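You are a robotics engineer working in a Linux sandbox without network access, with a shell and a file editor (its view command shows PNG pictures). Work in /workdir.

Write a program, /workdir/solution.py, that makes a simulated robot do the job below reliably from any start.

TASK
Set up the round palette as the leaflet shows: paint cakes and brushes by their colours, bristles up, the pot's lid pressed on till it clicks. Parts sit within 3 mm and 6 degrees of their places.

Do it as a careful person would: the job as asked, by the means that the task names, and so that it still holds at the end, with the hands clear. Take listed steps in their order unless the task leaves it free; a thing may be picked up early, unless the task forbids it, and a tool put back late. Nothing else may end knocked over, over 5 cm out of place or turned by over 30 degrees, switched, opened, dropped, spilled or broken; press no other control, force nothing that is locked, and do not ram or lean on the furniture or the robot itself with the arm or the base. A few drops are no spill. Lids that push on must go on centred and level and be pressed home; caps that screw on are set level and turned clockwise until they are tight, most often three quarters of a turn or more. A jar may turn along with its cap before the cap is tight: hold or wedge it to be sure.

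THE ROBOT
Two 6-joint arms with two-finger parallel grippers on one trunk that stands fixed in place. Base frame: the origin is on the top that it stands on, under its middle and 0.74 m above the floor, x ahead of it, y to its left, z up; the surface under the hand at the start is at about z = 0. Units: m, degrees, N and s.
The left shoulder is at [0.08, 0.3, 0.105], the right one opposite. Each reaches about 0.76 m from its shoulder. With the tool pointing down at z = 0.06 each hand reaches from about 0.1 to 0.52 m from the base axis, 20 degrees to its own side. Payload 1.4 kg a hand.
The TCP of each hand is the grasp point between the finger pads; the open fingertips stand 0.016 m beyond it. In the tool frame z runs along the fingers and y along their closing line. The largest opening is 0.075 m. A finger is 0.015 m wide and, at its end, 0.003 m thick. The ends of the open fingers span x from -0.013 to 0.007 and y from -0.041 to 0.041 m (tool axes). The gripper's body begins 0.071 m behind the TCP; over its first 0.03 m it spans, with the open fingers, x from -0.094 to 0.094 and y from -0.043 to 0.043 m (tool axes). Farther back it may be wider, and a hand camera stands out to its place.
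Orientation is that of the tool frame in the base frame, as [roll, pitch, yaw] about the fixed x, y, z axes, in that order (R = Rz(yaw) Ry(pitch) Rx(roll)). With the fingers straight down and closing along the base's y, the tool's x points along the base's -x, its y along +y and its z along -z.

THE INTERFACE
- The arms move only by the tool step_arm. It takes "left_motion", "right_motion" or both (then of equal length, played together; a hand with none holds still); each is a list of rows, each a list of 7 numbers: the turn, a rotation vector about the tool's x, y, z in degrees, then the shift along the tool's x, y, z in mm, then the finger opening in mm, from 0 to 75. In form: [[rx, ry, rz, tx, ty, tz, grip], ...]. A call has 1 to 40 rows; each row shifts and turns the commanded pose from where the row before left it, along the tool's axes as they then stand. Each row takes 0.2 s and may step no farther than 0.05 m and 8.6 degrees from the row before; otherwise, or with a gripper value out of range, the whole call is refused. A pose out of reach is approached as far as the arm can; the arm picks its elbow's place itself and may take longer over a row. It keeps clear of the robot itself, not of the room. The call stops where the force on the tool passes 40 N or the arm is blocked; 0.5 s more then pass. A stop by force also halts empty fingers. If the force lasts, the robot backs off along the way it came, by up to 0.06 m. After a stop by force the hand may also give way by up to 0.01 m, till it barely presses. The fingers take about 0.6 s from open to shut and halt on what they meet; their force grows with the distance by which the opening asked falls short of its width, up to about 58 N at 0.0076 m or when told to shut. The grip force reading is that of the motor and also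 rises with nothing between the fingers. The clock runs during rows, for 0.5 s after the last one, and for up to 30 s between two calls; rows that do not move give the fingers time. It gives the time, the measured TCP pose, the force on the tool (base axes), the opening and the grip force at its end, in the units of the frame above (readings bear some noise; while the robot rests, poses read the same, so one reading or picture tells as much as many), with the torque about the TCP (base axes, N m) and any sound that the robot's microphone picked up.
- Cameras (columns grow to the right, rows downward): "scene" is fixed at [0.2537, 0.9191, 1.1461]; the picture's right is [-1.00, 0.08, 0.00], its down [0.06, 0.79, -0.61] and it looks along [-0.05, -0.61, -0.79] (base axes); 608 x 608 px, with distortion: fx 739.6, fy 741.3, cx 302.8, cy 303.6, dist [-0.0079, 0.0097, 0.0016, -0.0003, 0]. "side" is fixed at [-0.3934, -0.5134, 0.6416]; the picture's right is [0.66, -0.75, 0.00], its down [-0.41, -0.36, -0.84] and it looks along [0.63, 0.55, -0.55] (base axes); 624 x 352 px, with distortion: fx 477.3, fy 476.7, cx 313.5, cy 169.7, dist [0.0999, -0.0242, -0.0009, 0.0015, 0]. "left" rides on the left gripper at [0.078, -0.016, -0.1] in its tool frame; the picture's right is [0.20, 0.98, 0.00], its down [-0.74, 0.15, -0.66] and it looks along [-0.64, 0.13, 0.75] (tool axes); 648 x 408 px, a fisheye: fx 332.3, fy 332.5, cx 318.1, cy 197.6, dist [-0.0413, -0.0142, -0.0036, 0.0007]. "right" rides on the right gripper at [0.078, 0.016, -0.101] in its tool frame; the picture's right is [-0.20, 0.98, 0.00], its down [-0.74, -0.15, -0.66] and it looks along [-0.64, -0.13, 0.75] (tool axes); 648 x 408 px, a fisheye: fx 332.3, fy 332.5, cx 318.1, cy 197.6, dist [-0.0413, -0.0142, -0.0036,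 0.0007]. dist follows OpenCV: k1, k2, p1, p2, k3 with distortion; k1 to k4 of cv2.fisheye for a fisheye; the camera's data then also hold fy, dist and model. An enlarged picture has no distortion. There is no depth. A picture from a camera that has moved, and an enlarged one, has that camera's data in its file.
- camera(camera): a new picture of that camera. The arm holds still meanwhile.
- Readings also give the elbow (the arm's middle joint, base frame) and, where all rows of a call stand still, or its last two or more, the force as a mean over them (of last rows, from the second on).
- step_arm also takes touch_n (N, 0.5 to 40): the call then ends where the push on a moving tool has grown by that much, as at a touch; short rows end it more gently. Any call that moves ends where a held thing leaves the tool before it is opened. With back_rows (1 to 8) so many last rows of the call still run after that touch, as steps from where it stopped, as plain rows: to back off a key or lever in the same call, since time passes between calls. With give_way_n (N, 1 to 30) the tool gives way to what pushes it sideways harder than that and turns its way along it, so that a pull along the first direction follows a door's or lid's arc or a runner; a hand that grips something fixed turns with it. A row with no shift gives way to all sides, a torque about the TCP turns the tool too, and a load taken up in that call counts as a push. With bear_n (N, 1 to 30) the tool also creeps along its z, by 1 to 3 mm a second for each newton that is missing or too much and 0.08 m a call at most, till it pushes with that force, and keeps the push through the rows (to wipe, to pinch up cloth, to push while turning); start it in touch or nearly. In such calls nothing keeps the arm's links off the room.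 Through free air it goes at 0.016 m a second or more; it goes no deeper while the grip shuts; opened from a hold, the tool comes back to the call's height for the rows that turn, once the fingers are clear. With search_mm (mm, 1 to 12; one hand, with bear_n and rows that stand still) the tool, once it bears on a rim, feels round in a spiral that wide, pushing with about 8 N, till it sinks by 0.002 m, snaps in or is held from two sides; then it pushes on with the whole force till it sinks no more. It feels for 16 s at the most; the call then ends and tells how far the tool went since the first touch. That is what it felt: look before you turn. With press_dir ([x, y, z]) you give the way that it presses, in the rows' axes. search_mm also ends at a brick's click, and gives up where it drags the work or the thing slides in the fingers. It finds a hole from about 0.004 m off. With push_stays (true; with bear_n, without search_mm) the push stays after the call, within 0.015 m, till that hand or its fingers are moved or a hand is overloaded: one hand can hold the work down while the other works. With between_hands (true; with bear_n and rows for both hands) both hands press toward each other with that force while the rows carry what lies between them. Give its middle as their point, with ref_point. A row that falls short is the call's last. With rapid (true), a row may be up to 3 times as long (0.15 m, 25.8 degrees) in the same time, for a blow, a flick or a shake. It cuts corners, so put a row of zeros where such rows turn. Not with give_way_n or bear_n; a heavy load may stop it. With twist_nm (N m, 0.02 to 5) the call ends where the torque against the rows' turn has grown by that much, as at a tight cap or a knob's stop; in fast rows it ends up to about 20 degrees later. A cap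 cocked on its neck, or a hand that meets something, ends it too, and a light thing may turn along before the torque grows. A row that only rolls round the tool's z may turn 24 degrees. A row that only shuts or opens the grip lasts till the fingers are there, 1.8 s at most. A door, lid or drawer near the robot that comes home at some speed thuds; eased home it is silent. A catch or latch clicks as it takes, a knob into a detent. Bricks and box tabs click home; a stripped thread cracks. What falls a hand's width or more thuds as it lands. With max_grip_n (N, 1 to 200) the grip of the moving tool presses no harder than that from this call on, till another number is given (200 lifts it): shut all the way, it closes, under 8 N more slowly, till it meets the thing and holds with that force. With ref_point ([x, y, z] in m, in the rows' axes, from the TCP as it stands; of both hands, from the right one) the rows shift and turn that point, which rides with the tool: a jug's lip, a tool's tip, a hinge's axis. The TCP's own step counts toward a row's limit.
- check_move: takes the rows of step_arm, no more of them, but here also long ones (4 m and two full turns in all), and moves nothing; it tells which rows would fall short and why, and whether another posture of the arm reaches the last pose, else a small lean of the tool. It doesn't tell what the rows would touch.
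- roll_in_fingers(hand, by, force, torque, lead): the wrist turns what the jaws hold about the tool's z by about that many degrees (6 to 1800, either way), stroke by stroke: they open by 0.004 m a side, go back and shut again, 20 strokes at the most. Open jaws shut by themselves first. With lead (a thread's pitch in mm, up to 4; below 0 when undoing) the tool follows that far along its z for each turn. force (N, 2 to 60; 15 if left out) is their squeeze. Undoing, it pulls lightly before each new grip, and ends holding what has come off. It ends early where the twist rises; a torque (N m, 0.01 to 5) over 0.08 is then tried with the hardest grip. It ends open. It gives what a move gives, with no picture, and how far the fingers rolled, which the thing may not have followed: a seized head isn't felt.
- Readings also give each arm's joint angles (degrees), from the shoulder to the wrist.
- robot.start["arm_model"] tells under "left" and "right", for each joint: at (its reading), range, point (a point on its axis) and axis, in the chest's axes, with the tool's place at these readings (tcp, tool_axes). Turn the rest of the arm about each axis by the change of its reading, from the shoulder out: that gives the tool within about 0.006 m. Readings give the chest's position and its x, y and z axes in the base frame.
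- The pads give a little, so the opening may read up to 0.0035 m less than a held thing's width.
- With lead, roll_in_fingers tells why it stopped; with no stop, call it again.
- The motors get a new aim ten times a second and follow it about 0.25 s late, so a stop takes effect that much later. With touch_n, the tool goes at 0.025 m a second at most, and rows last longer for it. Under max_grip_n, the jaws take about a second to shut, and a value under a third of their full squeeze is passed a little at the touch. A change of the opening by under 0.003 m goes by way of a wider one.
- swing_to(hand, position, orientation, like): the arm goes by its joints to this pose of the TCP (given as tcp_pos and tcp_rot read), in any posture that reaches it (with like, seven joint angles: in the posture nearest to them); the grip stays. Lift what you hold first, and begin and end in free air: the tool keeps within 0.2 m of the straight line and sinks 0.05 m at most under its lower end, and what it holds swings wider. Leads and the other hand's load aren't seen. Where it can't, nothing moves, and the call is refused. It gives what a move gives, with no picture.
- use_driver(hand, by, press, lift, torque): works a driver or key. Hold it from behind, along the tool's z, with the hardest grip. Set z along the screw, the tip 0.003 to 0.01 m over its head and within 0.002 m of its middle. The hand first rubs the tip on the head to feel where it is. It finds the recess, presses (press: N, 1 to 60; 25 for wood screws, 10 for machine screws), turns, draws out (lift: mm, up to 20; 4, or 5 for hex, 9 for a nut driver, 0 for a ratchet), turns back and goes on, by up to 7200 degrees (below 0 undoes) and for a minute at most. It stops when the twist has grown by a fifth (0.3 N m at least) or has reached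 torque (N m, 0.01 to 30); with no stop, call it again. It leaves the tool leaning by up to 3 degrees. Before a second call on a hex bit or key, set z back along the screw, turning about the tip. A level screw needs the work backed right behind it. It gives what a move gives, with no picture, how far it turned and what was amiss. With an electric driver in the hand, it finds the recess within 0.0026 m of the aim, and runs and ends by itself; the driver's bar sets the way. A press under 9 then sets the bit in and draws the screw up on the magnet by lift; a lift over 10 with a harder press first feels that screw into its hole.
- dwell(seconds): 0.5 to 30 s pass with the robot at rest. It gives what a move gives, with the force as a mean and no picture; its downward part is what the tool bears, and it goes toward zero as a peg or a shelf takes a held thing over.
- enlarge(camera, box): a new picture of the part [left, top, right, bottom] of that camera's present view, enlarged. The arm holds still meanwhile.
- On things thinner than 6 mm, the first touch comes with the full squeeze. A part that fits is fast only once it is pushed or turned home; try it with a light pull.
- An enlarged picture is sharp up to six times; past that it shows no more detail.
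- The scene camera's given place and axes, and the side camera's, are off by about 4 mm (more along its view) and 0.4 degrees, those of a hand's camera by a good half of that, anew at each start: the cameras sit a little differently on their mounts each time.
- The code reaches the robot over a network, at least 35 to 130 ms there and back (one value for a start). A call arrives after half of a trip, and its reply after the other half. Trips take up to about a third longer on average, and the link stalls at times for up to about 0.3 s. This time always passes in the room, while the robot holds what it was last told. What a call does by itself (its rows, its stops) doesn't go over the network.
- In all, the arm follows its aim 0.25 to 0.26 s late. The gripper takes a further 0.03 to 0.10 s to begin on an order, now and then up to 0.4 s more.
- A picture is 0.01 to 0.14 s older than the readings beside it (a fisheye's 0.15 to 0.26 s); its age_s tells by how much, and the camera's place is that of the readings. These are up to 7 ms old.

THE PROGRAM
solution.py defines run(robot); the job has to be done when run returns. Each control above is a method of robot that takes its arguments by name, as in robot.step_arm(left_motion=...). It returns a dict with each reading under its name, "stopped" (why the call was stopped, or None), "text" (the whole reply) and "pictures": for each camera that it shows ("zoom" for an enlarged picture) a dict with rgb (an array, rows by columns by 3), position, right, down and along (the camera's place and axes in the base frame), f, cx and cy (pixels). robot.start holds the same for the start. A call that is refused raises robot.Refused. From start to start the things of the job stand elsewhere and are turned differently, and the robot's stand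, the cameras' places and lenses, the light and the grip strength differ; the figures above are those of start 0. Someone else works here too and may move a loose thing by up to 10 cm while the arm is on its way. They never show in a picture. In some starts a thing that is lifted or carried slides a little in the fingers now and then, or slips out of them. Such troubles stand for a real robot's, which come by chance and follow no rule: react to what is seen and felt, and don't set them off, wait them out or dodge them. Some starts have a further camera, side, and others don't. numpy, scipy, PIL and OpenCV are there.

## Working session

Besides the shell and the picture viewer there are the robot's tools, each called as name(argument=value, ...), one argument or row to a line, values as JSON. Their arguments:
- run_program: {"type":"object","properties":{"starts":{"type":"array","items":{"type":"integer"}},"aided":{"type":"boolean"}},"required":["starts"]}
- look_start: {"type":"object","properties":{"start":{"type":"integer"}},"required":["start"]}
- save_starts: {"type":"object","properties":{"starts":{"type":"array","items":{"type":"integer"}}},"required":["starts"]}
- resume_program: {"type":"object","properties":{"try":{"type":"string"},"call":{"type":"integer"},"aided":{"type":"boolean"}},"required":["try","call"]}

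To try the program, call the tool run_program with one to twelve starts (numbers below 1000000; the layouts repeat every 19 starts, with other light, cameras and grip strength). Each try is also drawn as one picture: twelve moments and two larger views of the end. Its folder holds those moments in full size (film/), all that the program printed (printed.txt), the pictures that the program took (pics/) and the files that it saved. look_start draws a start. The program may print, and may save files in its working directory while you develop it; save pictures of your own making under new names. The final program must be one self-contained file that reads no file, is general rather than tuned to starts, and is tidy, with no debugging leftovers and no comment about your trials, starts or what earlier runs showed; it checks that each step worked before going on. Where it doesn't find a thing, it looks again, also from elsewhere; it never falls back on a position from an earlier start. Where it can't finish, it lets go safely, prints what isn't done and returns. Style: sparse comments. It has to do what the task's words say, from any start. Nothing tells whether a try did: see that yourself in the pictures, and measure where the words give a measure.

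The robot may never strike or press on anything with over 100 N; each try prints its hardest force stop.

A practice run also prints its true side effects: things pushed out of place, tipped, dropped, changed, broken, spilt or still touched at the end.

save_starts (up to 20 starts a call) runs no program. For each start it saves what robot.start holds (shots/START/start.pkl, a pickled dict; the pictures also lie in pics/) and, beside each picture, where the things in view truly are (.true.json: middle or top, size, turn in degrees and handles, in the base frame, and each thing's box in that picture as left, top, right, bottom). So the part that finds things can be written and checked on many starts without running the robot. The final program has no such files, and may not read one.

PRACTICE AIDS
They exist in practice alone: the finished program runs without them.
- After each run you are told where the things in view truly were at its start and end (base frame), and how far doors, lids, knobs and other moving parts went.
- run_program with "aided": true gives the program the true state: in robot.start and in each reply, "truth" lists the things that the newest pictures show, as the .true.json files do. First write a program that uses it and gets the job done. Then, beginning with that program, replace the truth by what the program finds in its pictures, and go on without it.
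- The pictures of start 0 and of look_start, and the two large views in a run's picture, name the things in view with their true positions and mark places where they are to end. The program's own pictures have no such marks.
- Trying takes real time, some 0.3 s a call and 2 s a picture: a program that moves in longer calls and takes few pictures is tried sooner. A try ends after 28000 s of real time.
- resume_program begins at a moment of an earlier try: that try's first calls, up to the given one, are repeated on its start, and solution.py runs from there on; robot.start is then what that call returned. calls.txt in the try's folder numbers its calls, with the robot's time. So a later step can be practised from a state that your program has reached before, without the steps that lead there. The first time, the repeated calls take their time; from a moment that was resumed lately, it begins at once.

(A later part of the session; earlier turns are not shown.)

```bash
cd /workdir && cat src/f_sight.py src/f_spot.py
```

```text
# Looking

def ground_tints(P):
    return np.array([TINTS[name] for name in ('table', 'board', 'plate')])[np.digitize(P[:, 2], [0.006, 0.018])]


class Sight:
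    """Takes pictures, works out where they were taken from, and keeps the room's model up to date."""

    def __init__(self, robot, room):
        self.robot, self.room = robot, room
        self.fixes = {name: np.eye(4) for name in ('scene', 'side') if name in robot.start['pictures']}
        self.known = []
        self.rng = np.random.default_rng(1)

    def picture(self, camera, box=None):
        if box is None:
            return self.robot.camera(camera=camera)['pictures'][camera]
        return self.robot.enlarge(camera=camera, box=[int(round(b)) for b in box])['pictures']['zoom']

    @staticmethod
    def frame(lens, P, pad=1.15):
        """The square part of a camera's picture that holds the points."""
        uv = lens.project(P)
        half = np.clip(np.ptp(uv, axis=0).max() * pad, lens.size.max() / 6, lens.size.min() - 2) / 2
        middle = np.clip((uv.min(0) + uv.max(0)) / 2, half, lens.size - 1 - half)
        return [*(middle - half), *(middle + half)]

    def mask_robot(self, view, own=None):
        for arm in self.room.arms:
            P, radii = self.room.robot_balls(arm, arm.q)
            if arm is own:
                P, radii = P[:5], radii[:5]
                body = grid([-0.094, 0.014], [-0.065, 0.065], [-0.056, -0.09])
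                for piece in finger_pieces(arm.width) + [body]:
                    dense = np.concatenate([np.linspace(a, b, 5) for a, b in itertools.combinations(piece, 2)])
                    view.blank(view.free, apply(arm.tool, dense), 2 + view.f[0] * (0.003 if arm.cal.sightings else 0.03))
            for c, radius in zip(P, radii):
                view.blank(view.free, c + radius * ring(10) @ align(Z, c - view.eye).T)
            view.blank(view.free, drum(pose(arm.base[:3, 3] * [1, 1, 0]), 0.042, 0.14))

    def balance(self, view):
        """Takes out the camera's colour cast and exposure by the board, the table and the palette."""
        room = self.room
        P = apply(room.board, grid(np.arange(-0.28, 0.18, 0.012), np.arange(-0.56, 0.57, 0.012), [0]))
        P[:, 2] = room.level(P)
        P = P[view.shows(P)]
        ref = ground_tints(P)
        seen = view.sample(view.project(P))
        off = tone(seen) - tone(ref)
        good = (length(off[:, :2]) < 0.06) & (np.abs(off[:, 2]) < 0.7)
        if good.sum() > 8:
            ratio = np.log((ref[good] + 1) / (seen[good] + 1))
            light = ratio.mean(1, keepdims=True)
            view.smooth *= np.exp(np.median(ratio - light, 0) + np.median(light)).astype(np.float32)

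    def overview(self, camera, P=None):
        """A picture from a fixed camera, enlarged round the points if there are any."""
        lens = View(self.robot.start['pictures'][camera])
        lens.T = self.fixes[camera] @ lens.T
        view = View(self.picture(camera, None if P is None else self.frame(lens, P)))
        view.T = self.fixes[camera] @ view.T
        self.mask_robot(view)
        self.balance(view)
        return view

    def snap(self, arm, P=None):
        """A picture from a hand's camera, enlarged round the points if there are any."""
        arm.lens.T = arm.tool @ arm.cal.true_mount()
        view = View(self.picture(arm.hand, None if P is None else self.frame(arm.lens, P)))
        view.lens = inv(arm.reading @ arm.cal.mount) @ view.T
        view.T = arm.lens.T @ view.lens
        self.mask_robot(view, arm)
        self.balance(view)
        return view

    def find_board(self, views):
        """Finds the board and the palette's middle, roughly, by their colours."""
        step = 0.005
        xs, ys = np.arange(-0.1, 0.8, step), np.arange(-0.95, 0.95, step)
        P = grid(xs, ys, [0.016])
        wood, green, pale = maps = np.zeros((3, len(xs), len(ys)), np.float32)
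        for view in views:
            tones = tone(view.sample(view.project(P)))
            off = np.array([length((tones - tone(TINTS[name]))[:, :2]) for name in ('board', 'table', 'plate')])
            lit = tones[:, 2] > np.array([4.0, 3.9, 4.6])[:, None]
            maps += ((off == off.min(0)) & (off < 0.06) & lit & view.shows(P)).reshape(maps.shape)

        def best(pairs, score=0.0):
            for image, mask in pairs:
                score = score + cv2.filter2D(image, -1, mask.astype(np.float32), borderType=cv2.BORDER_CONSTANT)
            i, j = np.unravel_index(score.argmax(), score.shape)
            return score[i, j], xs[i], ys[j]
        K = grid(np.arange(-80, 81) * step, np.arange(-105, 106) * step, [0]).reshape(161, 211, 3)
        found = []
        for yaw in np.arange(-30, 30.1, 1.5):
            edge = (np.abs(K @ about(2, yaw)) - BOARD)[..., :2].max(-1)
            found.append(best([(wood - green, (edge < 0) * 1.0 - ((edge > 0) & (edge < 0.04)))]) + (yaw,))
        _, x, y, yaw = max(found)
        self.room.board = pose([x, y, BOARD[2]], about(2, yaw))
        edge = (np.abs(apply(inv(self.room.board), P)) - BOARD)[:, :2].max(1).reshape(wood.shape)
        pale, r = pale * (edge < 0), length(K)
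        _, x, y = best([(pale - wood - green, r < 0.127), (wood - pale, (r > 0.135) & (r < 0.16))], -1e6 * (edge > -0.08))
        self.room.palette = pose([x, y, FLOOR], about(2, yaw))

    @staticmethod
    def seek_palette(view, T, span, swing):
        """The pose, within a span (m) and a swing (degrees) of T, that best matches the palette's coloured dots."""
        step = 0.003
        n, m = int(span / step), int(0.125 / step) + 1
        P = apply(T, grid(*[np.arange(-n - m, n + m + 1) * step] * 2, [0]))
        tones, shown = tone(view.sample(view.project(P))), view.shows(P)
        yaws = np.arange(-swing, swing + 0.1, 1.5)
        score = np.zeros((len(yaws), 2 * n + 1, 2 * n + 1))
        for name, c in WELLS.items():
            if name not in ('white', 'grey'):
                like = np.exp(-unlike(tones, name) ** 2 / 8) * shown
                like = cv2.GaussianBlur(like.reshape(2 * (n + m) + 1, -1).astype(np.float32), (0, 0), 1.0)
                for k, yaw in enumerate(yaws):
                    for dot in (c, c * 0.1224 / 0.098):
                        i, j, _ = np.rint(about(2, yaw) @ dot / step).astype(int) + m
                        score[k] += like[i:i + 2 * n + 1, j:j + 2 * n + 1]
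        k, i, j = np.unravel_index(score.argmax(), score.shape)
        return T @ pose([(i - n) * step, (j - n) * step, 0], about(2, yaws[k]))

    def fit_palette(self, view, T, sigma, reaches, prior=None):
        tubes = self.room.tubes()[len(PALETTE_TUBES):]
        return track([view], palette_model, T, sigma, reaches, tubes, prior=prior)

    def register(self, camera):
        """Corrects a fixed camera's pose by the palette; the first camera that sees it well sets its place."""
        room = self.room
        view = self.overview(camera, drum(room.palette, 0.16, 0))
        T = self.seek_palette(view, room.palette, 0.04, 180)
        fit = self.fit_palette(view, T, [0.01, 0.01, 1e-5, 1e-3, 1e-3, 3], (10, 6, 3, 2))
        if fit.count < 120 or fit.share < 0.55:
            return False
        if all(np.array_equal(fix, np.eye(4)) for fix in self.fixes.values()):
            room.palette = fit.T
        seen = self.fit_palette(view, fit.T, [0.005, 0.005, 0.005, 0.4, 0.4, 0.4], (3, 2)).T
        self.fixes[camera] = room.palette @ inv(seen)
        return True

    def calibrate(self, arm, view, rough=False):
        """Corrects an arm's calibration, and the view, by the palette in it."""
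        room = self.room
        if rough:
            T = self.seek_palette(view, room.palette, 0.06, 9)
            fit = self.fit_palette(view, T, [0.02] * 3 + [5] * 3, (12, 8, 5, 3, 2, 2), room.palette)
        else:
            fit = self.fit_palette(view, room.palette, [0.003] * 3 + [1] * 3, (5, 3, 2, 2))
        if fit.count > 70 and fit.share > 0.7:
            arm.cal.add(arm.q, arm.lash, view.lens, room.palette @ inv(fit.T) @ view.T, room.palette[:3, 3], fit.spread)
            view.T = arm.tool @ arm.cal.true_mount() @ view.lens
            return True
        return False

    def find_fingers(self, arm):
        """Measures where the fingertips are from the camera."""
        tips = grid([-0.02, 0.01], [-0.05, 0.05], [-0.02, 0.02])
        view = self.snap(arm, apply(arm.tool, tips))
        view.free[2:-2, 2:-2] = 1
        view.T = arm.cal.true_mount() @ view.lens
        fit = track([view], finger_model(arm.width), np.eye(4), [0.004] * 3 + [0.2] * 3, (24, 14, 8, 4, 3, 2))
        if fit.share < 0.7:
            return False
        arm.cal.set_mount(arm.cal.state[1, :3] - fit.T[:3, 3])
        return True

    def follow_palette(self, view):
        """The palette's pose as a hand's view shows it. If it has been moved, the room's model follows."""
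        room = self.room
        reaches = (20, 12, 7, 4, 3, 2) if view.f[0] / length(view.eye - room.palette[:3, 3]) > 3500 else (7, 4, 3, 2)
        fit = self.fit_palette(view, room.palette, [0.002] * 3 + [0.4] * 3, reaches)
        dbg('  palette %.2f %d' % (fit.share, fit.count), motion(room.palette, fit.T, room.palette[:3, 3]) * ([1e3] * 3 + [57.3] * 3))
        if fit.share < 0.55 and fit.total > 20:
            if not self.check_palette(view):
                raise Setback('the palette is not in sight')
            fit = self.fit_palette(view, room.palette, [0.002] * 3 + [0.4] * 3, reaches)
        return fit.T

    def anchor(self, view):
        """Corrects a view's pose by the palette in it."""
        seen = self.follow_palette(view)
        view.T = self.room.palette @ inv(seen) @ view.T
        return view

    def check_palette(self, last_resort=None):
        """Brings the palette's pose up to date by the fixed cameras, or else by a view at hand."""
        room = self.room
        fixed = (self.overview(camera, drum(room.palette, 0.15, 0)) for camera in self.known)
        for view in itertools.chain(fixed, [last_resort] if last_resort else []):
            fit = self.fit_palette(view, room.palette, [0.003, 0.003, 1e-5, 1e-3, 1e-3, 1.5], (8, 5, 3, 2))
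            if fit.share < 0.55:
                T = self.seek_palette(view, room.palette, 0.11, 45)
                fit = self.fit_palette(view, T, [0.01, 0.01, 1e-5, 1e-3, 1e-3, 4], (14, 9, 6, 4, 2))
            dbg('  check palette %.2f %d' % (fit.share, fit.count), (motion(room.palette, fit.T, room.palette[:3, 3]) * ([1e3] * 3 + [57.3] * 3))[[0, 1, 5]])
            if fit.share > 0.55 and fit.count > 70:
                room.move_palette(fit.T)
                return True
        return False

    def outlooks(self, arm, target, near, far, headroom=0.09, margin=0.012, count=700, aside=0.0):
        """Joint angles from which a hand's camera has a clear view of a point, and the ways it looks."""
        turns = self.rng.uniform([-180, -50, -25], [180, 30, 25], (count, 3))
        R = about(2, turns[:, 0]) @ about(1, turns[:, 1]) @ about(0, turns[:, 2]) @ DOWN
        mount = arm.cal.true_mount()
        inside = unit(self.rng.uniform([-aside, -0.28, 1], [aside, -0.28, 1], (count, 3)))
        ray = (R @ mount[:3, :3] @ inside[..., None])[..., 0]
        eye = target - ray * self.rng.uniform(near, far, (count, 1))
        q = arm.solve(pose(eye - R @ mount[:3, 3], R))
        keep = (leeway(q) > 2) & (ray[:, 2] < -0.55)
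        keep[keep] = self.room.lowest(arm, q[keep]) > headroom
        if keep.any():
            sight = target - ray[keep, None] * np.arange(0.05, near, 0.015)[:, None]
            keep[keep] = (np.minimum(*self.room.clearance(arm, q[keep])) > margin) \
                & (np.minimum(self.room.thing_gap(sight), self.room.stand_gap(sight)).min(1) > 0.01)
        return q[keep], ray[keep]


# Finding the parts

class Finder:
    """Finds and follows parts in pictures."""

    def __init__(self, room):
        self.room = room

    def visible(self, part, T, view):
        """The points of a part's skin that a view shows, and their share."""
        P = apply(T, part.skin(apply(inv(T), view.eye)))
        keep = view.shows(P)
        keep[keep] = ~hidden(P[keep], view.eye, self.room.tubes(part))
        return P[keep], keep.mean()

    def witnesses(self, part, T, views, least=0.6):
        """The views that show a pose best."""
        views = [view for view in views if self.visible(part, T, view)[1] > least]
        return sorted(views, key=lambda view: length(view.eye - T[:3, 3]) / view.f[0])[:5]

    def light(self, view, centre, radius):
        """How much brighter the ground round a thing is than usual, as a logarithm."""
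        P = centre + np.concatenate([(radius + r) * ring(24) for r in (0.012, 0.02, 0.03)])
        P[:, 2] = self.room.level(P)
        P = P[view.shows(P)]
        off = tone(view.sample(view.project(P))) - tone(ground_tints(P))
        good = length(off[:, :2]) < 0.035
        return max(np.percentile(off[good, 2], 65), -0.3) if good.sum() > 5 else 0.0

    def colour(self, part, T, views):
        """The tone of what the views show at a pose."""
        tones = []
        for view in views:
            P = self.visible(part, T, view)[0]
            if len(P) > 3:
                seen = tone(view.sample(view.project(P)))
                lit = np.median(seen[seen[:, 2] >= np.median(seen[:, 2])], 0)
                tones.append(lit - [0, 0, self.light(view, apply(T, part.middle), part.radius)])
        return np.median(tones, 0) if tones else np.ones(3)

    def mismatch(self, part, T, views):
        """How unlike the part's colour that is; infinite where it fits another missing part of its shape better."""
        seen = self.colour(part, T, views)
        rivals = [other.tint for other in self.room.parts if other.T is None and other.radius == part.radius]
        own = unlike(seen, part.tint)
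        return own if all(own <= unlike(seen, tint) for tint in rivals) else np.inf

    def baldness(self, brush, T, views):
        """How unlike a ferrule and bristles the head of a brush at a pose looks."""
        offs = []
        for view in views:
            for P, tint in brush.head(apply(inv(T), view.eye)):
                P = apply(T, P)
                P = P[view.shows(P) & ~hidden(P, view.eye, self.room.tubes(brush))]
                if len(P) > 2:
                    offs.append(min(np.median(unlike(tone(view.sample(view.project(P))), tint, 1.2)), 4))
        return np.mean(offs) if offs else 1.5

    def fit(self, part, views, T, sigma, reaches):
        slack = 0.0007 if len(views) > 1 else 1e-6
        return track(views, part.model, T, sigma, reaches, self.room.tubes(part), part.middle, np.eye(3), slack=slack)

    def stood(self, part, T):
        """The pose at rest on level ground that T is close to, if there is one: a brush lies, all else stands."""
        centre = apply(T, part.middle)
        axis = unit(T[:3, 2] * [1, 1, 0]) if part.slim else Z * np.sign(T[2, 2])
        heights = np.array([0, BOARD[2], RACK if part.slim else FLOOR]) + part.drop(axis)
        z = heights[np.abs(heights - centre[2]).argmin()]
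        if angle(T[:3, 2], axis) < (3 if part.slim else 12) and abs(centre[2] - z) < 0.0045:
            return part.posed(np.r_[centre[:2], z], axis)
        return None

    def refine(self, part, views, T, reaches=(8, 5, 3, 2)):
        """Fits a part's pose from one that is nearly right."""
        fit = self.fit(part, views, T, [0.006, 0.006, 0.007 if part.slim else 0.003, 8, 8, 8], reaches)
        if part.slim and self.baldness(part, part.flipped(fit.T), views) < self.baldness(part, fit.T, views):
            fit = self.fit(part, views, part.flipped(fit.T), [0.006, 0.006, 0.003, 8, 8, 8], reaches)
        rest = self.stood(part, fit.T)
        if rest is not None:
            other = self.fit(part, views, rest, [0.004, 0.004, 0.0005, 0.01, 0.01, 4], (4, 3, 2))
            if other.share > fit.share - 0.1:
                fit = other
        fit.T = part.posed(apply(fit.T, part.middle), fit.T[:3, 2])
        return fit

    def settle(self, part, views, spot, axes):
        """The best fit of a part that lies about at a spot with its axis along one of the axes."""
        def start(axis):
            return part.posed(np.r_[spot[:2], max(spot[2], self.room.level(spot) + part.drop(axis))], axis)
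        reaches = (16, 11, 7, 4, 3)
        fits = [] if part.slim else [self.fit(part, views, start(Z), [0.01, 0.01, 0.0005, 0.01, 0.01, 1], reaches)]
        for axis in axes:
            if not (fits and fits[0].share > 0.75 and self.stood(part, fits[0].T) is not None):
                fits.append(self.fit(part, views, start(axis), [0.01, 0.01, 0.008, 25, 25, 25], reaches))
        best = max(fits, key=lambda fit: fit.share)
        return self.refine(part, views, best.T, (4, 3, 2))

    def unclaimed(self, part, view):
        """The part of a picture that shows neither the robot, nor a socket, nor another known part."""
        free = view.free.copy()
        for T, inner, radius, height in self.room.tubes(part):
            if not inner:
                view.blank(free, drum(T, radius, height, 12), 1)
        return free

    def hints(self, part, views):
        """The places that most have a part's colour and size, each with the axes that it may have there."""
        step = 0.003
        xs, ys = np.arange(-0.05, 0.68, step), self.room.board[1, 3] + np.arange(-0.6, 0.62, step)
        P = grid(xs, ys, [0])
        P[:, 2] = self.room.level(P) + (0.011 if part.slim else part.middle[2])
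        like, weight = np.zeros((2, len(P)), np.float32)
        for view in views:
            uv = view.project(P)
            keep = np.flatnonzero((view.sample(uv, self.unclaimed(part, view)) > 0) & (view.depth(P) > 0.02))
            w = np.minimum(view.f[0] * (view.eye[2] - P[keep, 2]) / length(P[keep] - view.eye) ** 2 / 1000, 1.5) ** 2
            like[keep] += w * np.exp(-unlike(tone(view.sample(uv[keep])), part.tint) ** 2 / 8)
            weight[keep] += w
        like = (like / (weight + 0.05)).reshape(len(xs), -1)
        K = grid(*[np.arange(-24, 25) * step] * 2, [0]).reshape(49, 49, 3)
        if part.slim:
            axes = [[axis, -axis] for axis in ring(48)[:24]]
            edges = [np.maximum(np.abs(K @ axis) - part.middle[2], np.abs(K @ np.cross(Z, axis)) - part.radius) for axis, _ in axes]
        else:
            axes = [[Z] + [unit(out + Z * rise) for rise in (1.4, 0.01) for out in ring(8)]]
            edges = [length(K) - part.radius]
        scores = []
        for edge in edges:
            inside, outside = edge < 0, (edge > 0.006) & (edge < 0.016)
            kernel = inside / inside.sum() - 0.8 * outside / outside.sum()
            scores.append(cv2.filter2D(like, -1, kernel, borderType=cv2.BORDER_CONSTANT).ravel())
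        score, which = np.max(scores, 0), np.argmax(scores, 0)
        score[np.minimum(self.room.thing_gap(P, part), self.room.stand_gap(P)) < 0.002] = 0
        least = max(0.1, 0.4 * score.max())
        if part.last is not None and not part.slim:
            yield P[length((P - part.last)[:, :2]).argmin()], axes[0]
        for _ in range(4):
            k = score.argmax()
            if score[k] > least:
                yield P[k], axes[which[k]]
            score[length(P - P[k]) < max(1.5 * part.radius, part.middle[2])] = 0

    def doubt(self, part, T):
        """How hard it is to believe that a part has come to rest at a pose."""
        room, centre = self.room, apply(T, part.middle)
        if min(room.thing_gap(centre, part), room.stand_gap(centre)) < -0.002:
            return np.inf
        hull = part.hull(T)
        afloat = (hull[:, 2] - room.level(hull)).min() if part.slim else centre[2] - part.drop(T[:3, 2]) - room.level(hull).max()
        sunk = room.level(hull).min() - hull[:, 2].min()
        doubt = 30 * max(afloat - (0.013 if part.slim else 0.005), sunk - 0.004, 0)
        around = centre + (part.radius + part.middle[2]) * ring(12)
        propped = np.ptp(room.level(around)) > 0 or room.level(centre) == FLOOR or room.thing_gap(around, part).min() < 0.005
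        if not propped and 15 < angle(T[:3, 2], Z) % 90 < 75:
            doubt += 0.25
        if part.last is not None and length((centre - part.last)[:2]) > 0.16:
            doubt += 0.1
        return doubt + 0.25 * sum(length(centre - ghost) < 0.02 for ghost in part.ghosts)

    def find(self, part, views, least=0.45):
        """Looks for a part anywhere in the views, and notes its pose if it is there."""
        found = []
        for spot, axes in self.hints(part, views):
            near = self.witnesses(part, part.posed(spot, axes[0]), views)
            if near and unlike(self.colour(part, part.posed(spot, axes[0]), near), part.tint) < 5:
                fit = self.settle(part, near, spot, axes)
                if fit.count > 25 and self.witnesses(part, fit.T, near, 0.7):
                    found.append((fit.share - 0.1 * self.mismatch(part, fit.T, near) - self.doubt(part, fit.T), fit.T))
        score, T = max(found, key=lambda entry: entry[0], default=(0, None))
        if score > least:
            self.note(part, T)
        dbg('found' if score > least else 'unfound', part.name, T is not None and (apply(T, part.middle), 'tilt %.0f' % angle(T[:3, 2], Z)), ['%.2f' % f[0] for f in found], len(views))
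        return score > least

    def note(self, part, T):
        part.T = T
        if part.slim and not part.tumbled and abs(part.centre[2] - part.radius - RACK) < 0.0045:
            part.rack = T

    def confirm(self, part, view):
        """Refits a part in a close view, keeping its height and tilt; False if it is not there."""
        def fit(shift):
            return self.fit(part, [view], shifted(part.T, shift), [0.005, 0.005, 0.0009, 0.5, 0.5, 3], (12, 8, 5, 3, 2))
        best = fit(0)
        if best.share < 0.6:
            other = max((fit(shift) for shift in 0.008 * ring(6)), key=lambda entry: entry.share)
            best = other if other.share > best.share + 0.15 else best
        colour = unlike(self.colour(part, best.T, [view]), part.tint, 0.7)
        dbg('  confirm', part.name, '%.2f' % best.share, 'colour %.1f' % colour, (apply(best.T, part.middle) - part.centre) * 1e3, '%.1f' % angle(best.T[:3, 2], part.T[:3, 2]))
        if best.share < 0.4 or colour > 4:
            return False
        self.note(part, best.T)
        return True

    def seated(self, part, view):
        """Whether a view, anchored to the palette, shows a part in its seat."""
        seat = self.room.palette @ part.seat
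        fit = self.fit(part, [view], seat, [0.003, 0.003, 0.001, 2, 2, 2], (8, 5, 3, 2))
        shift, tilt = length(apply(fit.T, part.middle) - apply(seat, part.middle)), angle(fit.T[:3, 2], Z)
        colour = unlike(self.colour(part, fit.T, [view]), part.tint, 0.7)
        dbg('  seated', part.name, '%.2f %d' % (fit.share, fit.count), (apply(fit.T, part.middle) - apply(seat, part.middle)) * 1e3, 'tilt %.1f colour %.1f' % (tilt, colour), 'call', REC.n)
        bald = part.slim and self.baldness(part, fit.T, [view]) > 2
        return fit.share > 0.45 and fit.count > 10 and colour < 4 and shift < 0.0028 and tilt < 5 and not bald

    @staticmethod
    def hollowness(part, T, view):
        """How clearly a view shows the ring round the hollow of a part's top at a pose."""
        def step(centre, radius):
            P = centre + np.multiply.outer(radius + np.array([-0.0005, 0.0005]), ring(144))
            logs = np.log(view.sample(view.project(apply(T, P))).sum(-1) + 30)
            return np.median(np.abs((logs[1] - logs[0]).reshape(-1, 6).mean(1)))
        shifts = np.linspace(-0.001, 0.001, 5)
        return max(step(centre, part.bore + more) - step(centre, part.bore + more - 0.002)
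                   for centre in grid(shifts, shifts, [part.height - 0.0005]) for more in (-0.0004, 0, 0.0004))

    def held(self, arm, view):
        """Measures how a part lies in the fingers; False if the view does not show it there."""
        part, tool = arm.held, arm.tool

        def fit(slide, shift, turn, reaches):
            grasp = nudge(np.array([slide[0], 0, slide[1], 0, np.radians(slide[2]), 0]), 0.01 * Z) @ arm.grasp
            return track([view], part.model, tool @ grasp, [shift, 0.0015, shift, 0.5, turn, 0.5], reaches, (),
                         apply(inv(grasp), 0.01 * Z), tool[:3, :3])

        def merit(entry):
            return entry.share - min(35 * apart(tool @ arm.grasp, entry.T)[0], 0.13)
        narrow, wide = (6, 4, 3, 2), (12, 8, 5, 3, 2)
        best = fit((0, 0, 0), 0.0015, 1, wide)
        small = grid([-0.003, 0, 0.003], [-0.003, 0, 0.003, 0.006], [0]), 0.0015, 2, narrow
        large = grid([-0.006, 0, 0.006], [0, 0.008], [-20, 0, 20]), 0.005, 12, wide
        for enough, (slides, *freedom) in ((0.85, small), (0.7, large)):
            if best.share < enough:
                fits = [fit(slide, *freedom) for slide in slides]
                best = max([best] + [entry for entry in fits if entry.share > 0.5], key=merit)
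        dbg('  held %.2f' % best.share, motion(arm.grasp, inv(tool) @ best.T, 0.01 * Z) * ([1e3] * 3 + [57.3] * 3), arm.width)
        if best.share > 0.35:
            arm.grasp = inv(tool) @ best.T
        part.T = tool @ arm.grasp
        return best.share > 0.35
```

```bash
cd /workdir && cat src/a_base.py src/b_vision.py src/c_shapes.py; cat devwrap.py
```

```text
"""Sets up the round palette: twelve paint cakes, the dish, the pot and its lid, and three brushes."""
import copy
import itertools

import cv2
import numpy as np
from scipy.optimize import least_squares
from scipy.spatial.transform import Rotation

X, Y, Z = np.eye(3)
DOWN = np.diag([-1.0, 1.0, -1.0])


class Setback(Exception):
    """A step that did not work out and may be tried again."""


# Geometry

def length(v):
    return np.linalg.norm(v, axis=-1)


def unit(v):
    v = np.asarray(v, float)
    return v / np.maximum(length(v), 1e-12)[..., None]


def about(axis, degrees):
    """Turns about the x (0), y (1) or z (2) axis."""
    a = np.radians(degrees)
    R = np.zeros(np.shape(a) + (3, 3))
    i, j = (axis + 1) % 3, (axis + 2) % 3
    R[..., axis, axis] = 1
    R[..., i, i] = R[..., j, j] = np.cos(a)
    R[..., j, i], R[..., i, j] = np.sin(a), -np.sin(a)
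    return R


def spin(vector):
    return cv2.Rodrigues(np.asarray(vector, float))[0]


def rotvec(R):
    return Rotation.from_matrix(R).as_rotvec()


def angle(a, b):
    return np.degrees(np.arccos(np.clip((unit(a) * unit(b)).sum(-1), -1, 1)))


def bearing(v):
    return np.degrees(np.arctan2(v[..., 1], v[..., 0]))


def heading(degrees):
    return about(2, degrees)[..., 0]


def align(a, b):
    """The shortest turn that takes direction a to direction b."""
    c = np.cross(a, b)
    if length(c) < 1e-9:
        c = np.cross(a, X if abs(a[0]) < 0.9 else Y)
    return spin(unit(c) * np.radians(angle(a, b)))


def pose(p=(0, 0, 0), R=np.eye(3)):
    T = np.zeros(np.broadcast_shapes(np.shape(p)[:-1], np.shape(R)[:-2]) + (4, 4))
    T[..., :3, :3], T[..., :3, 3], T[..., 3, 3] = R, p, 1
    return T


def inv(T):
    R = np.swapaxes(T[..., :3, :3], -1, -2)
    return pose(-(R @ T[..., :3, 3:])[..., 0], R)


def apply(T, P):
    P = np.asarray(P, float)
    return P @ np.swapaxes(T[..., :3, :3], -1, -2) + (T[..., :3, 3] if P.ndim == 1 or T.ndim == 2 else T[..., None, :3, 3])


def shifted(T, d):
    return pose(T[..., :3, 3] + d, T[..., :3, :3])


def nudge(d, centre):
    """The motion that turns by d[3:] about centre and shifts by d[:3]."""
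    R = spin(d[3:])
    return pose(centre - R @ centre + d[:3], R)


def motion(A, B, centre):
    """The nudge about centre that takes pose A to pose B."""
    D = B @ inv(A)
    return np.concatenate([apply(D, centre) - centre, rotvec(D[..., :3, :3])], -1)


def between(A, B, t):
    return nudge(t * motion(A, B, A[:3, 3]), A[:3, 3]) @ A


def apart(A, B):
    """The distance and the angle between two poses."""
    D = inv(A) @ B
    return length(D[..., :3, 3]), np.degrees(length(rotvec(D[..., :3, :3])))


def grid(*axes):
    return np.stack(np.meshgrid(*axes, indexing='ij'), -1).reshape(-1, len(axes))


def ring(n):
    return heading(np.arange(n) * 360 / n)


def drum(T, radius, height, n=24):
    """Points round both ends of a cylinder."""
    return apply(T, np.concatenate([radius * ring(n), radius * ring(n) + height * Z]))


# Pictures

class View:
    """A picture with its lens and the best known pose of its camera."""

    def __init__(self, picture):
        self.rgb = np.asarray(picture['rgb'])
        self.size = np.array(self.rgb.shape[1::-1])
        self.f = np.array([picture['f'], picture.get('fy', picture['f'])])
        self.c = np.array([picture['cx'], picture['cy']])
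        self.model = picture.get('model')
        self.dist = np.array(picture.get('dist', [0.0] * 5), float)
        axes = np.array([picture['right'], picture['down'], picture['along']], float).T
        self.T = pose(picture['position'], Rotation.from_matrix(axes).as_matrix())
        self.smooth = cv2.GaussianBlur(self.rgb.astype(np.float32), (0, 0), 0.8)
        self.free = np.zeros(self.rgb.shape[:2], np.uint8)
        self.free[2:-2, 2:-2] = 1
        if self.model == 'fisheye':
            black = (self.rgb.max(2) < 6).astype(np.uint8)
            black[:, self.size[0] // 8:-self.size[0] // 8] = 0
            self.free[cv2.dilate(black, np.ones((9, 9), np.uint8)) > 0] = 0

    @property
    def eye(self):
        return self.T[:3, 3]

    def depth(self, P):
        return (P - self.eye) @ self.T[:3, 2]

    def project(self, P):
        q = (np.asarray(P, float) - self.eye) @ self.T[:3, :3]
        k = self.dist
        if self.model == 'fisheye':
            r = np.maximum(np.hypot(q[..., 0], q[..., 1]), 1e-9)
            t = np.arctan2(r, q[..., 2])
            s = np.minimum(t, 1.3) ** 2
            xy = q[..., :2] * (t * (1 + s * (k[0] + s * (k[1] + s * (k[2] + s * k[3])))) / r)[..., None]
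        else:
            xy = q[..., :2] / np.maximum(q[..., 2:], 1e-3)
            if self.model:
                x, y = xy[..., 0], xy[..., 1]
                s = np.minimum(x * x + y * y, 1.0)
                g = 1 + s * (k[0] + s * (k[1] + s * k[4]))
                xy = np.stack([x * g + 2 * k[2] * x * y + k[3] * (s + 2 * x * x),
                               y * g + k[2] * (s + 2 * y * y) + 2 * k[3] * x * y], -1)
        return np.clip(xy * self.f + self.c, -9000, 9000)

    def rays(self, uv):
        xy = ((np.asarray(uv, float) - self.c) / self.f).reshape(-1, 1, 2)
        if self.model == 'fisheye':
            xy = cv2.fisheye.undistortPoints(xy, np.eye(3), self.dist[:4])
        elif self.model:
            xy = cv2.undistortPoints(xy, np.eye(3), self.dist)
        d = np.concatenate([xy[:, 0], np.ones((len(xy), 1))], 1)
        return (unit(d) @ self.T[:3, :3].T).reshape(np.shape(uv)[:-1] + (3,))

    def on_level(self, uv, z):
        d = self.rays(uv)
        return self.eye + d * ((z - self.eye[2]) / np.minimum(d[..., 2:], -0.05))

    def sample(self, uv, image=None):
        image = self.smooth if image is None else image
        flat = np.asarray(uv, np.float32).reshape(-1, 2)
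        out = np.zeros((len(flat),) + image.shape[2:], np.float32)
        for i in range(0, len(flat), 30000):
            out[i:i + 30000] = cv2.remap(image, flat[None, i:i + 30000], None, cv2.INTER_LINEAR,
                                         borderMode=cv2.BORDER_REPLICATE)[0]
        return out.reshape(np.shape(uv)[:-1] + image.shape[2:])

    def shows(self, P):
        """Which points are in the picture and not behind the robot."""
        i = np.rint(np.clip(self.project(P), 0, self.size - 1)).astype(int)
        return (self.free[i[..., 1], i[..., 0]] > 0) & (self.depth(P) > 0.01)

    def blank(self, mask, P, margin=0):
        """Clears the convex outline of the points, and a margin in pixels round it, from a mask."""
        P = P[self.depth(P) > 0.005]
        if len(P) > 2:
            hull = cv2.convexHull(np.rint(self.project(P)).astype(np.int32))
            cv2.fillConvexPoly(mask, hull, 0)
            if margin:
                cv2.polylines(mask, [hull], True, 0, int(2 * margin))


# Colours

RING = 'pink red orange yellow white grey black brown green teal blue purple'.split()
TINTS = {
    'pink': (175, 110, 126), 'red': (151, 52, 47), 'orange': (186, 100, 44), 'yellow': (194, 159, 45),
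    'white': (195, 192, 183), 'grey': (124, 124, 122), 'black': (47, 47, 46), 'brown': (96, 68, 51),
    'green': (65, 115, 55), 'teal': (50, 119, 116), 'blue': (54, 76, 131), 'purple': (87, 59, 110),
    'slate': (58, 76, 90), 'mint': (108, 136, 118), 'steel': (136, 127, 114), 'hair': (135, 100, 56),
    'plate': (177, 170, 155), 'board': (151, 130, 95), 'table': (106, 123, 103),
}


def tone(rgb):
    """Two chroma coordinates and log brightness."""
    c = np.asarray(rgb, np.float32) + 10
    total = c.sum(-1)
    return np.stack([(c[..., 0] - c[..., 1]) / total, (c[..., 0] + c[..., 1] - 2 * c[..., 2]) / (1.73 * total),
                     np.log(total / 3)], -1)


def unlike(tones, tint, shade=0.4):
    """The distance from a reference colour; shade counts for little."""
    ref = tone(TINTS[tint])
    d = tones - ref
    strength = np.hypot(*ref[:2])
    along = ref[:2] / max(strength, 1e-6)
    a = (d[..., 0] * along[0] + d[..., 1] * along[1]) / (0.02 + 0.17 * strength)
    b = (d[..., 1] * along[0] - d[..., 0] * along[1]) / (0.02 + 0.05 * strength)
    return np.sqrt(a * a + b * b + (d[..., 2] / np.where(d[..., 2] < 0, shade, 0.625 * shade)) ** 2)


# Fitting models to edges

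class Edges:
    """Points on a model's edges with their tangents, outward ways, inner colours and weights, and its tubes."""

    def __init__(self):
        self.rows, self.tubes = [], []

    def add(self, P, tangent, out, tint, weight):
        if len(P):
            self.rows.append((P, tangent + 0 * P, out + 0 * P, np.full(len(P), tint, object), np.full(len(P), weight)))

    def line(self, a, b, out, tint, n, weight=1.0):
        a, b = np.array(a, float), np.array(b, float)
        self.add(a + np.outer((np.arange(n) + 0.5) / n, b - a), unit(b - a), np.asarray(out, float), tint, weight)

    def circle(self, c, radius, tint='', n=24, weight=1.0, facing=None):
        radial = ring(n)
        if facing is not None:
            radial = radial[radial @ unit(facing * [1, 1, 0]) > 0.2]
        self.add(c + radius * radial, np.cross(Z, radial), radial, tint, weight)

    def outline(self, c, radius, height, eye, tint, n=48, weight=1.0, fillet=0.001, ends=(-1, 1)):
        """The silhouette of a cylinder with rounded edges that stands on c."""
        radial = ring(n)
        tangent = np.cross(Z, radial)
        for end in ends:
            P = c + (radius - fillet) * radial + Z * (height - fillet if end > 0 else fillet)
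            m = unit(np.cross(tangent, P - eye))
            m *= np.sign((m * radial).sum(1))[:, None]
            keep = m[:, 2] * end > 0
            self.add((P + fillet * m)[keep], tangent[keep], m[keep], tint, weight)
        far = length((eye - c)[:2])
        count = min(30, int(height * n / (2 * np.pi * radius)))
        for side in (-1, 1) if far > radius else ():
            m = heading(bearing(eye - c) + side * np.degrees(np.arccos(radius / far)))
            self.line(c + radius * m, c + radius * m + height * Z, m, tint, count, weight)

    def placed(self, T):
        P, tangent, out, tint, weight = (np.concatenate(column) for column in zip(*self.rows))
        return apply(T, P), tangent @ T[:3, :3].T, out @ T[:3, :3].T, tint, weight


def hidden(P, eye, tubes, margin=0.0008):
    """Which points lie behind one of the tubes (pose, inner radius, outer radius, height)."""
    out = np.zeros(len(P), bool)
    skip = 0.003 / length(eye - P)
    for T, inner, outer, height in tubes:
        A = (P - T[:3, 3]) @ T[:3, :3]
        D = (eye - P) @ T[:3, :3]
        rise = np.where(np.abs(D[:, 2]) < 1e-9, 1e-9, D[:, 2])
        ta, tb = -A[:, 2] / rise, (height - A[:, 2]) / rise
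        t0, t1 = np.maximum(np.minimum(ta, tb), skip), np.minimum(np.maximum(ta, tb), 1)
        near = np.clip(-(A[:, :2] * D[:, :2]).sum(1) / ((D[:, :2] ** 2).sum(1) + 1e-12), t0, t1)
        r = [length(A[:, :2] + t[:, None] * D[:, :2]) for t in (near, t0, t1)]
        own = (np.abs(length(A[:, :2]) - (inner + outer) / 2) < (outer - inner) / 2 + 2e-4) \
            & (np.abs(A[:, 2] - height / 2) < height / 2 + 2e-4)
        m = np.where(own, -0.001, margin)
        out |= (t1 > t0) & (r[0] < outer + m) & (np.maximum(r[1], r[2]) > inner - m)
    return out


def expected_edges(view, model, T, tubes):
    edges = model(apply(inv(T), view.eye))
    P, tangent, out, tint, weight = edges.placed(T)
    keep = view.shows(P)
    keep[keep] = ~hidden(P[keep], view.eye, list(tubes) + [(T @ own[0],) + own[1:] for own in edges.tubes])
    P, tangent, out = P[keep], tangent[keep], out[keep]
    weight = weight[keep] * length(np.cross(tangent, unit(P - view.eye)))
    uv = view.project(P)
    normal = unit(view.project(P + 1e-4 * tangent) - uv)[:, ::-1] * [1, -1]
    normal *= np.where(((view.project(P + 1e-4 * out) - uv) * normal).sum(1) < 0, -1, 1)[:, None]
    return P, uv, normal, tint[keep], weight


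def find_edges(view, uv, normal, tint, reach):
    """How far along each normal the likeliest edge lies, and how clear it is."""
    s = np.arange(-reach - 2.5, reach + 2.6, 0.5)
    points, tangent = uv[:, None] + s[None, :, None] * normal[:, None], normal[:, None, ::-1] * [1, -1]
    lines = view.sample(np.stack([points - 0.8 * tangent, points + 0.8 * tangent]))
    logs, tones = np.log(lines + 25), tone(lines.mean(0))
    contrast, slope = (length((v[:, :, 6:-4] - v[:, :, 4:-6]).mean(0)) for v in (logs, lines ** 1.3))
    askew = length(logs[1] - logs[0])[:, 5:-5] / 1.6
    s, clear, appeal = s[5:-5], contrast ** 3 / (contrast ** 2 + 2 * askew ** 2 + 1e-9), np.ones_like(slope)
    for name in set(tint) - {''}:
        k = tint == name
        d = unlike(tones[k], name, 0.7)
        inside, outside = d[:, :-10], d[:, 10:]
        clear[k] *= np.clip(0.7 + 0.5 * (outside - inside), 0.02, 1) / (1 + (inside / 3.0) ** 4)
        appeal[k] = np.clip(0.4 + 0.6 * (outside - inside), 0.2, 1)
    clear[:, 1:-1] *= (slope[:, 1:-1] >= slope[:, :-2]) & (slope[:, 1:-1] > slope[:, 2:])
    k = 1 + (np.sqrt(clear * appeal) * np.exp(-0.5 * (s / (0.9 * reach)) ** 2))[:, 1:-1].argmax(1)
    i = np.arange(len(uv))
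    a, b, c = slope[i, k - 1], slope[i, k], slope[i, k + 1]
    return s[k] + 0.25 * np.clip((a - c) / np.minimum(a - 2 * b + c, -1e-9), -1, 1), np.clip((clear[i, k] - 0.008) / 0.03, 0, 1)


class Fit:
    """A fitted pose with the weight of the edges that bear it out, of those expected, and its covariance."""

    def __init__(self, T, count, total, spread):
        self.T, self.count, self.total, self.spread = T, count, total, spread
        self.share = count / max(total, 1.0)


def track(views, model, T, sigma, reaches, tubes=(), centre=(0, 0, 0), axes=None, prior=None, slack=1e-6):
    """Fits a model's pose to the edges in the views.

    sigma is how far its centre may shift along the axes (m) and it may turn about them (degrees) from the
    prior pose; slack is how far each camera may be off (m); reaches are the search widths (pixels).
    """
    prior = T if prior is None else prior
    centre = apply(prior, centre)
    scale = np.kron(np.eye(2), prior[:3, :3] if axes is None else axes) * np.r_[sigma[:3], np.radians(sigma[3:])]
    x = np.r_[np.linalg.solve(scale, motion(prior, T, centre)), np.zeros(2 * len(views))]
    for reach in reaches:
        T = nudge(scale @ x[:6], centre) @ prior
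        pivot = centre + (scale @ x[:6])[:3]
        steps = [nudge(column * 0.01, pivot) for column in scale.T]
        rows, errors, weights, total = [], [], [], 0.0
        for i, view in enumerate(views):
            P, uv, normal, tint, weight = expected_edges(view, model, T, tubes)
            if len(P):
                J = np.zeros((len(P), len(x)))
                J[:, :6] = np.stack([((view.project(apply(S, P)) - uv) * normal).sum(1) * 100 for S in steps], 1)
                give = slack * view.f[0] / length(pivot - view.eye)
                J[:, 6 + 2 * i:8 + 2 * i] = give * normal
                error, clear = find_edges(view, uv + give * x[6 + 2 * i:8 + 2 * i], normal, tint, reach)
                rows.append(J)
                errors.append(error)
                weights.append(weight * clear)
                total += weight.sum()
        if not rows:
            return Fit(T, 0.0, 0.0, scale @ scale.T)
        J, e, w = np.concatenate(rows), np.concatenate(errors), np.concatenate(weights)
        dx = np.zeros(len(x))
        for width in np.geomspace(reach, max(0.5, reach / 5), 6):
            k = w / (1 + ((e - J @ dx) / width) ** 2) ** 2
            H = J.T @ (J * k[:, None]) + np.eye(len(x))
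            dx = np.linalg.solve(H, J.T @ (k * e) - x)
        x = x + dx
    count = (w / (1 + ((e - J @ dx) / 0.9) ** 4)).sum()
    return Fit(nudge(scale @ x[:6], centre) @ prior, count, total, scale @ np.linalg.inv(H)[:6, :6] @ scale.T)


# The palette, the board and the parts

BOARD = np.array([0.163, 0.44, 0.012])
FLOOR, RACK = 0.024, 0.022
WELLS = {name: 0.098 * heading(15 + 30 * i) for i, name in enumerate(RING)}
SOCKETS = {'red': np.array([-0.032, -0.052, 0]), 'yellow': np.array([0, -0.052, 0]), 'blue': np.array([0.032, -0.052, 0])}
POT_SEAT, DISH_SEAT = np.array([0.032, 0.014, 0]), np.array([-0.040, 0.014, 0])
SOCKET_HEIGHT = 0.036
PALETTE_TUBES = [(pose(c), 0.0155, 0.019, 0.006) for c in WELLS.values()] \
    + [(pose(c), 0.0, 0.0108, SOCKET_HEIGHT) for c in SOCKETS.values()] \
    + [(pose(POT_SEAT), 0.0255, 0.030, 0.010), (pose(DISH_SEAT), 0.0215, 0.026, 0.005)]


def palette_model(eye):
    edges = Edges()
    edges.outline(-0.012 * Z, 0.130, 0.012, eye, 'plate', 160, 0.5, 0.0015, (1,))
    for name, c in WELLS.items():
        weight = 0.4 if name == 'white' else 1.0
        edges.circle(c, 0.0064, name, 20, weight)
        edges.circle(c * 0.1224 / 0.098, 0.0042, name, 14, weight)
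    for name, c in SOCKETS.items():
        edges.outline(c, 0.0108, SOCKET_HEIGHT, eye, name, 28)
    edges.tubes = PALETTE_TUBES
    return edges


def board_model(eye):
    edges = Edges()
    corners = np.array([[1, 1, 0], [-1, 1, 0], [-1, -1, 0], [1, -1, 0]]) * BOARD
    for a, b in zip(corners, np.roll(corners, -1, 0)):
        out = unit(a + b)
        drop = BOARD[2] * Z if (eye - a) @ out > 0 else 0
        edges.line(a - drop, b - drop, out, 'board', int(length(b - a) / 0.012))
    return edges


class Part:
    """A loose round thing. Its pose has the origin in its underside and z along its axis.

    Its top has a hollow of radius bore. It belongs at seat on the palette, where it sinks by depth; the
    fingers hold it above the height hold.
    """
    slim = False

    def __init__(self, name, tint, radius, height, bore, seat, depth, hold):
        self.name, self.tint, self.radius, self.height, self.bore = name, tint, radius, height, bore
        self.seat, self.depth, self.hold = pose(seat), depth, hold
        self.painted = height
        self.T = self.last = self.rack = None
        self.placed = self.sure = self.tumbled = self.clicked = False
        self.ghosts = []
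        self.tries = 20

    def lose(self):
        self.last = self.centre
        self.T, self.sure, self.placed = None, False, False

    @property
    def ready(self):
        return True

    @property
    def done(self):
        return self.placed

    @property
    def middle(self):
        return self.painted / 2 * Z

    @property
    def centre(self):
        return apply(self.T, self.middle)

    def posed(self, centre, axis):
        """The pose with this centre and axis, and x as far up as can be."""
        axis = unit(axis)
        y = unit(np.cross(axis, Z if abs(axis[2]) < 0.9999 else X))
        return pose(centre - self.painted / 2 * axis, np.stack([np.cross(y, axis), y, axis], 1))

    def flipped(self, T):
        return self.posed(apply(T, self.middle), -T[:3, 2])

    def drop(self, axis):
        """How far the centre lies above the lowest point."""
        return self.painted / 2 * abs(axis[2]) + self.radius * length(axis[:2])

    def hull(self, T=None, margin=0.0):
        return drum((self.T if T is None else T) @ pose(-margin * Z), self.radius + margin, self.height + 2 * margin)

    def skin(self, eye):
        """Points of its own colour that face the eye."""
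        side = ring(16)[ring(16) @ unit(eye * [1, 1, 0] + 1e-9) > 0.5]
        P = [self.radius * side + t * self.painted * Z for t in np.linspace(0.2, 0.85, 7 if self.slim else 3)]
        if not self.slim and not 0 < eye[2] < self.height:
            P += [r * self.radius * ring(16) + (eye[2] > 0) * self.height * Z for r in (0.6, 0.75, 0.9)]
        return np.concatenate(P)

    def model(self, eye):
        edges = Edges()
        edges.outline(0 * Z, self.radius, self.height, eye, self.tint)
        if not 0 < eye[2] < self.height:
            edges.circle((self.height - 0.0003 if eye[2] > 0 else 0.0003) * Z, self.radius - 0.0003, '', 48, 0.4, eye)
        return edges

    def balls(self):
        n = max(2, int(self.height / 0.012) + 1)
        P = np.concatenate([self.radius * ring(10) + z * Z for z in np.linspace(0, self.height, n)])
        return np.c_[P, np.full(len(P), 0.001)]


class Vessel(Part):
    """A glossy open thing, known best by its rim."""

    def model(self, eye):
        edges = Edges()
        edges.outline(0 * Z, self.radius, self.height, eye, self.tint, 64, 0.5)
        if eye[2] > self.height:
            edges.circle((self.height - 0.0002) * Z, self.bore + 0.0001, '', 64, 0.8)
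            edges.circle((self.height - 0.0005) * Z, self.radius - 0.0002, '', 64, 0.3, eye)
        return edges


class Lid(Part):
    def __init__(self, pot):
        super().__init__('lid', 'orange', 0.028, 0.013, 0.016, POT_SEAT + 0.0493 * Z, 0.007, 0.0025)
        self.pot = pot

    @property
    def ready(self):
        return self.pot.placed

    @property
    def done(self):
        return self.placed and self.clicked


class Brush(Part):
    slim = True

    def __init__(self, tint):
        super().__init__(tint + ' brush', tint, 0.006, 0.150, 0.0, SOCKETS[tint], SOCKET_HEIGHT, 0.048)
        self.painted = 0.103

    def model(self, eye):
        edges = Edges()
        edges.outline(0 * Z, self.radius, 0.099, eye, self.tint, 16, 1.0, 0.0025, (-1,))
        edges.outline(0.106 * Z, 0.0049, 0.020, eye, '', 16, 0.7, 0.0, ())
        radial = ring(24)[ring(24) @ unit(eye * [1, 1, 0]) > 0.5]
        edges.add(0.0052 * radial + self.painted * Z, np.cross(Z, radial), Z, self.tint, 1.0)
        return edges

    @staticmethod
    def head(eye):
        """Points on the ferrule and on the bristles that face the eye, with their colours."""
        out = 0.004 * unit(eye * [1, 1, 0] + 1e-9)
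        return [(out + np.outer(np.linspace(a, b, 5), Z), tint) for a, b, tint in ((0.109, 0.121, 'steel'), (0.131, 0.139, 'hair'))]

    def rails(self):
        """Boxes round the rails of the rack, where it has lain."""
        return [(self.rack, np.array([-0.02, -0.023, z - 0.005]), np.array([0.002, 0.023, z + 0.005])) for z in (0.030, 0.099)]

    def balls(self):
        z = np.linspace(self.radius, self.height - self.radius, 24)
        return np.c_[np.outer(z, Z), np.full(len(z), self.radius)]


def kit():
    """The parts, step by step as the leaflet has them."""
    def cakes(names):
        return [Part(name + ' cake', name, 0.015, 0.016, 0.0112, WELLS[name], 0.006, 0.007) for name in names.split()]
    dish = Vessel('dish', 'slate', 0.021, 0.018, 0.018, DISH_SEAT, 0.005, 0.0065)
    pot = Vessel('pot', 'mint', 0.025, 0.056, 0.022, POT_SEAT, 0.010, 0.036)
    return [cakes('pink red orange yellow'), cakes('green teal blue purple'), cakes('white grey black brown'),
            [dish, pot], [Lid(pot)], [Brush(tint) for tint in ('blue', 'yellow', 'red')]]


# ---- development wrapper ----
import pickle as _pickle, traceback as _tb, time as _time
_LOG=open('dev.log','w')
CAP=globals().get('CAP',1100)
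class _Cap(BaseException): pass
def dbg(*a):
    with np.printoptions(precision=4,suppress=True,linewidth=200): print(*a,file=_LOG,flush=True)
def _lean(r):
    r=dict(r); r['pictures']={c:{k:v for k,v in p.items() if k!='rgb'} for c,p in (r.get('pictures') or {}).items()}; return r
class _Rec:
    def __init__(s,robot):
        s._r=robot; s.start=robot.start; s.Refused=robot.Refused; s.n=0; s.t=0; s.truth=robot.start.get('truth')
        s.f=open('rec.pkl','wb') if getattr(robot,'replay',False) is not True else None
        s.g=open('state.pkl','wb') if s.f else None
        if s.f: _pickle.dump(('start',None,_lean(robot.start)),s.f)
    def __getattr__(s,name):
        def call(**k):
            s.n+=1
            if s.n>CAP: raise _Cap()
            try: r=getattr(s._r,name)(**k)
            except s.Refused as e:
                dbg('REFUSED',name,e)
                if s.f: _pickle.dump((name,k,str(e)),s.f); s.f.flush()
                raise
            if s.f: _pickle.dump((name,k,_lean(r)),s.f); s.f.flush()
            s.t=r.get('t',s.t)
            if r.get('truth'): s.truth=r['truth']
            if r.get('stopped'): dbg('STOPPED call',s.n,r['stopped'])
            if name=='step_arm' and any(w in r['text'] for w in('heard','click','thud','crack','out of reach','short')): dbg('TEXT call',s.n,[l for l in r['text'].split('\n') if not l.startswith(('left_','right_','t:','chest'))],r.get('sound'))
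            return r
        return call
def _dump(sight,view,kind):
    if not REC.g: return
    room=sight.room
    d=dict(n=REC.n,kind=kind,T=view.T,lens=getattr(view,'lens',None),palette=room.palette,board=room.board,fixes=dict(sight.fixes),known=list(sight.known),
      parts=[{k:getattr(p,k) for k in('T','last','rack','placed','sure','tumbled','clicked','tries')} for p in room.parts],
      arms=[dict(q=a.q,rest=a.rest,lash=a.lash,width=a.width,opening=a.opening,reading=a.reading,grasp=a.grasp,held=a.held and a.held.name,state=a.cal.state,mount=a.cal.mount,n=len(a.cal.sightings)) for a in room.arms])
    _pickle.dump(d,REC.g); REC.g.flush()
_snap,_over=Sight.snap,Sight.overview
def _snap2(s,arm,P=None):
    v=_snap(s,arm,P); _dump(s,v,arm.hand); return v
def _over2(s,camera,P=None):
    v=_over(s,camera,P); _dump(s,v,camera); return v
Sight.snap,Sight.overview=_snap2,_over2
_run=run
def run(robot):
    global REC
    REC=_Rec(robot); t=_time.time()
    try: _run(REC)
    except _Cap: print('CAPPED')
    except Exception: dbg(_tb.format_exc()); print(_tb.format_exc()[-600:])
    print('calls',REC.n,'t',REC.t,'real %.0f'%(_time.time()-t),'cpu %.0f'%_time.process_time())
```

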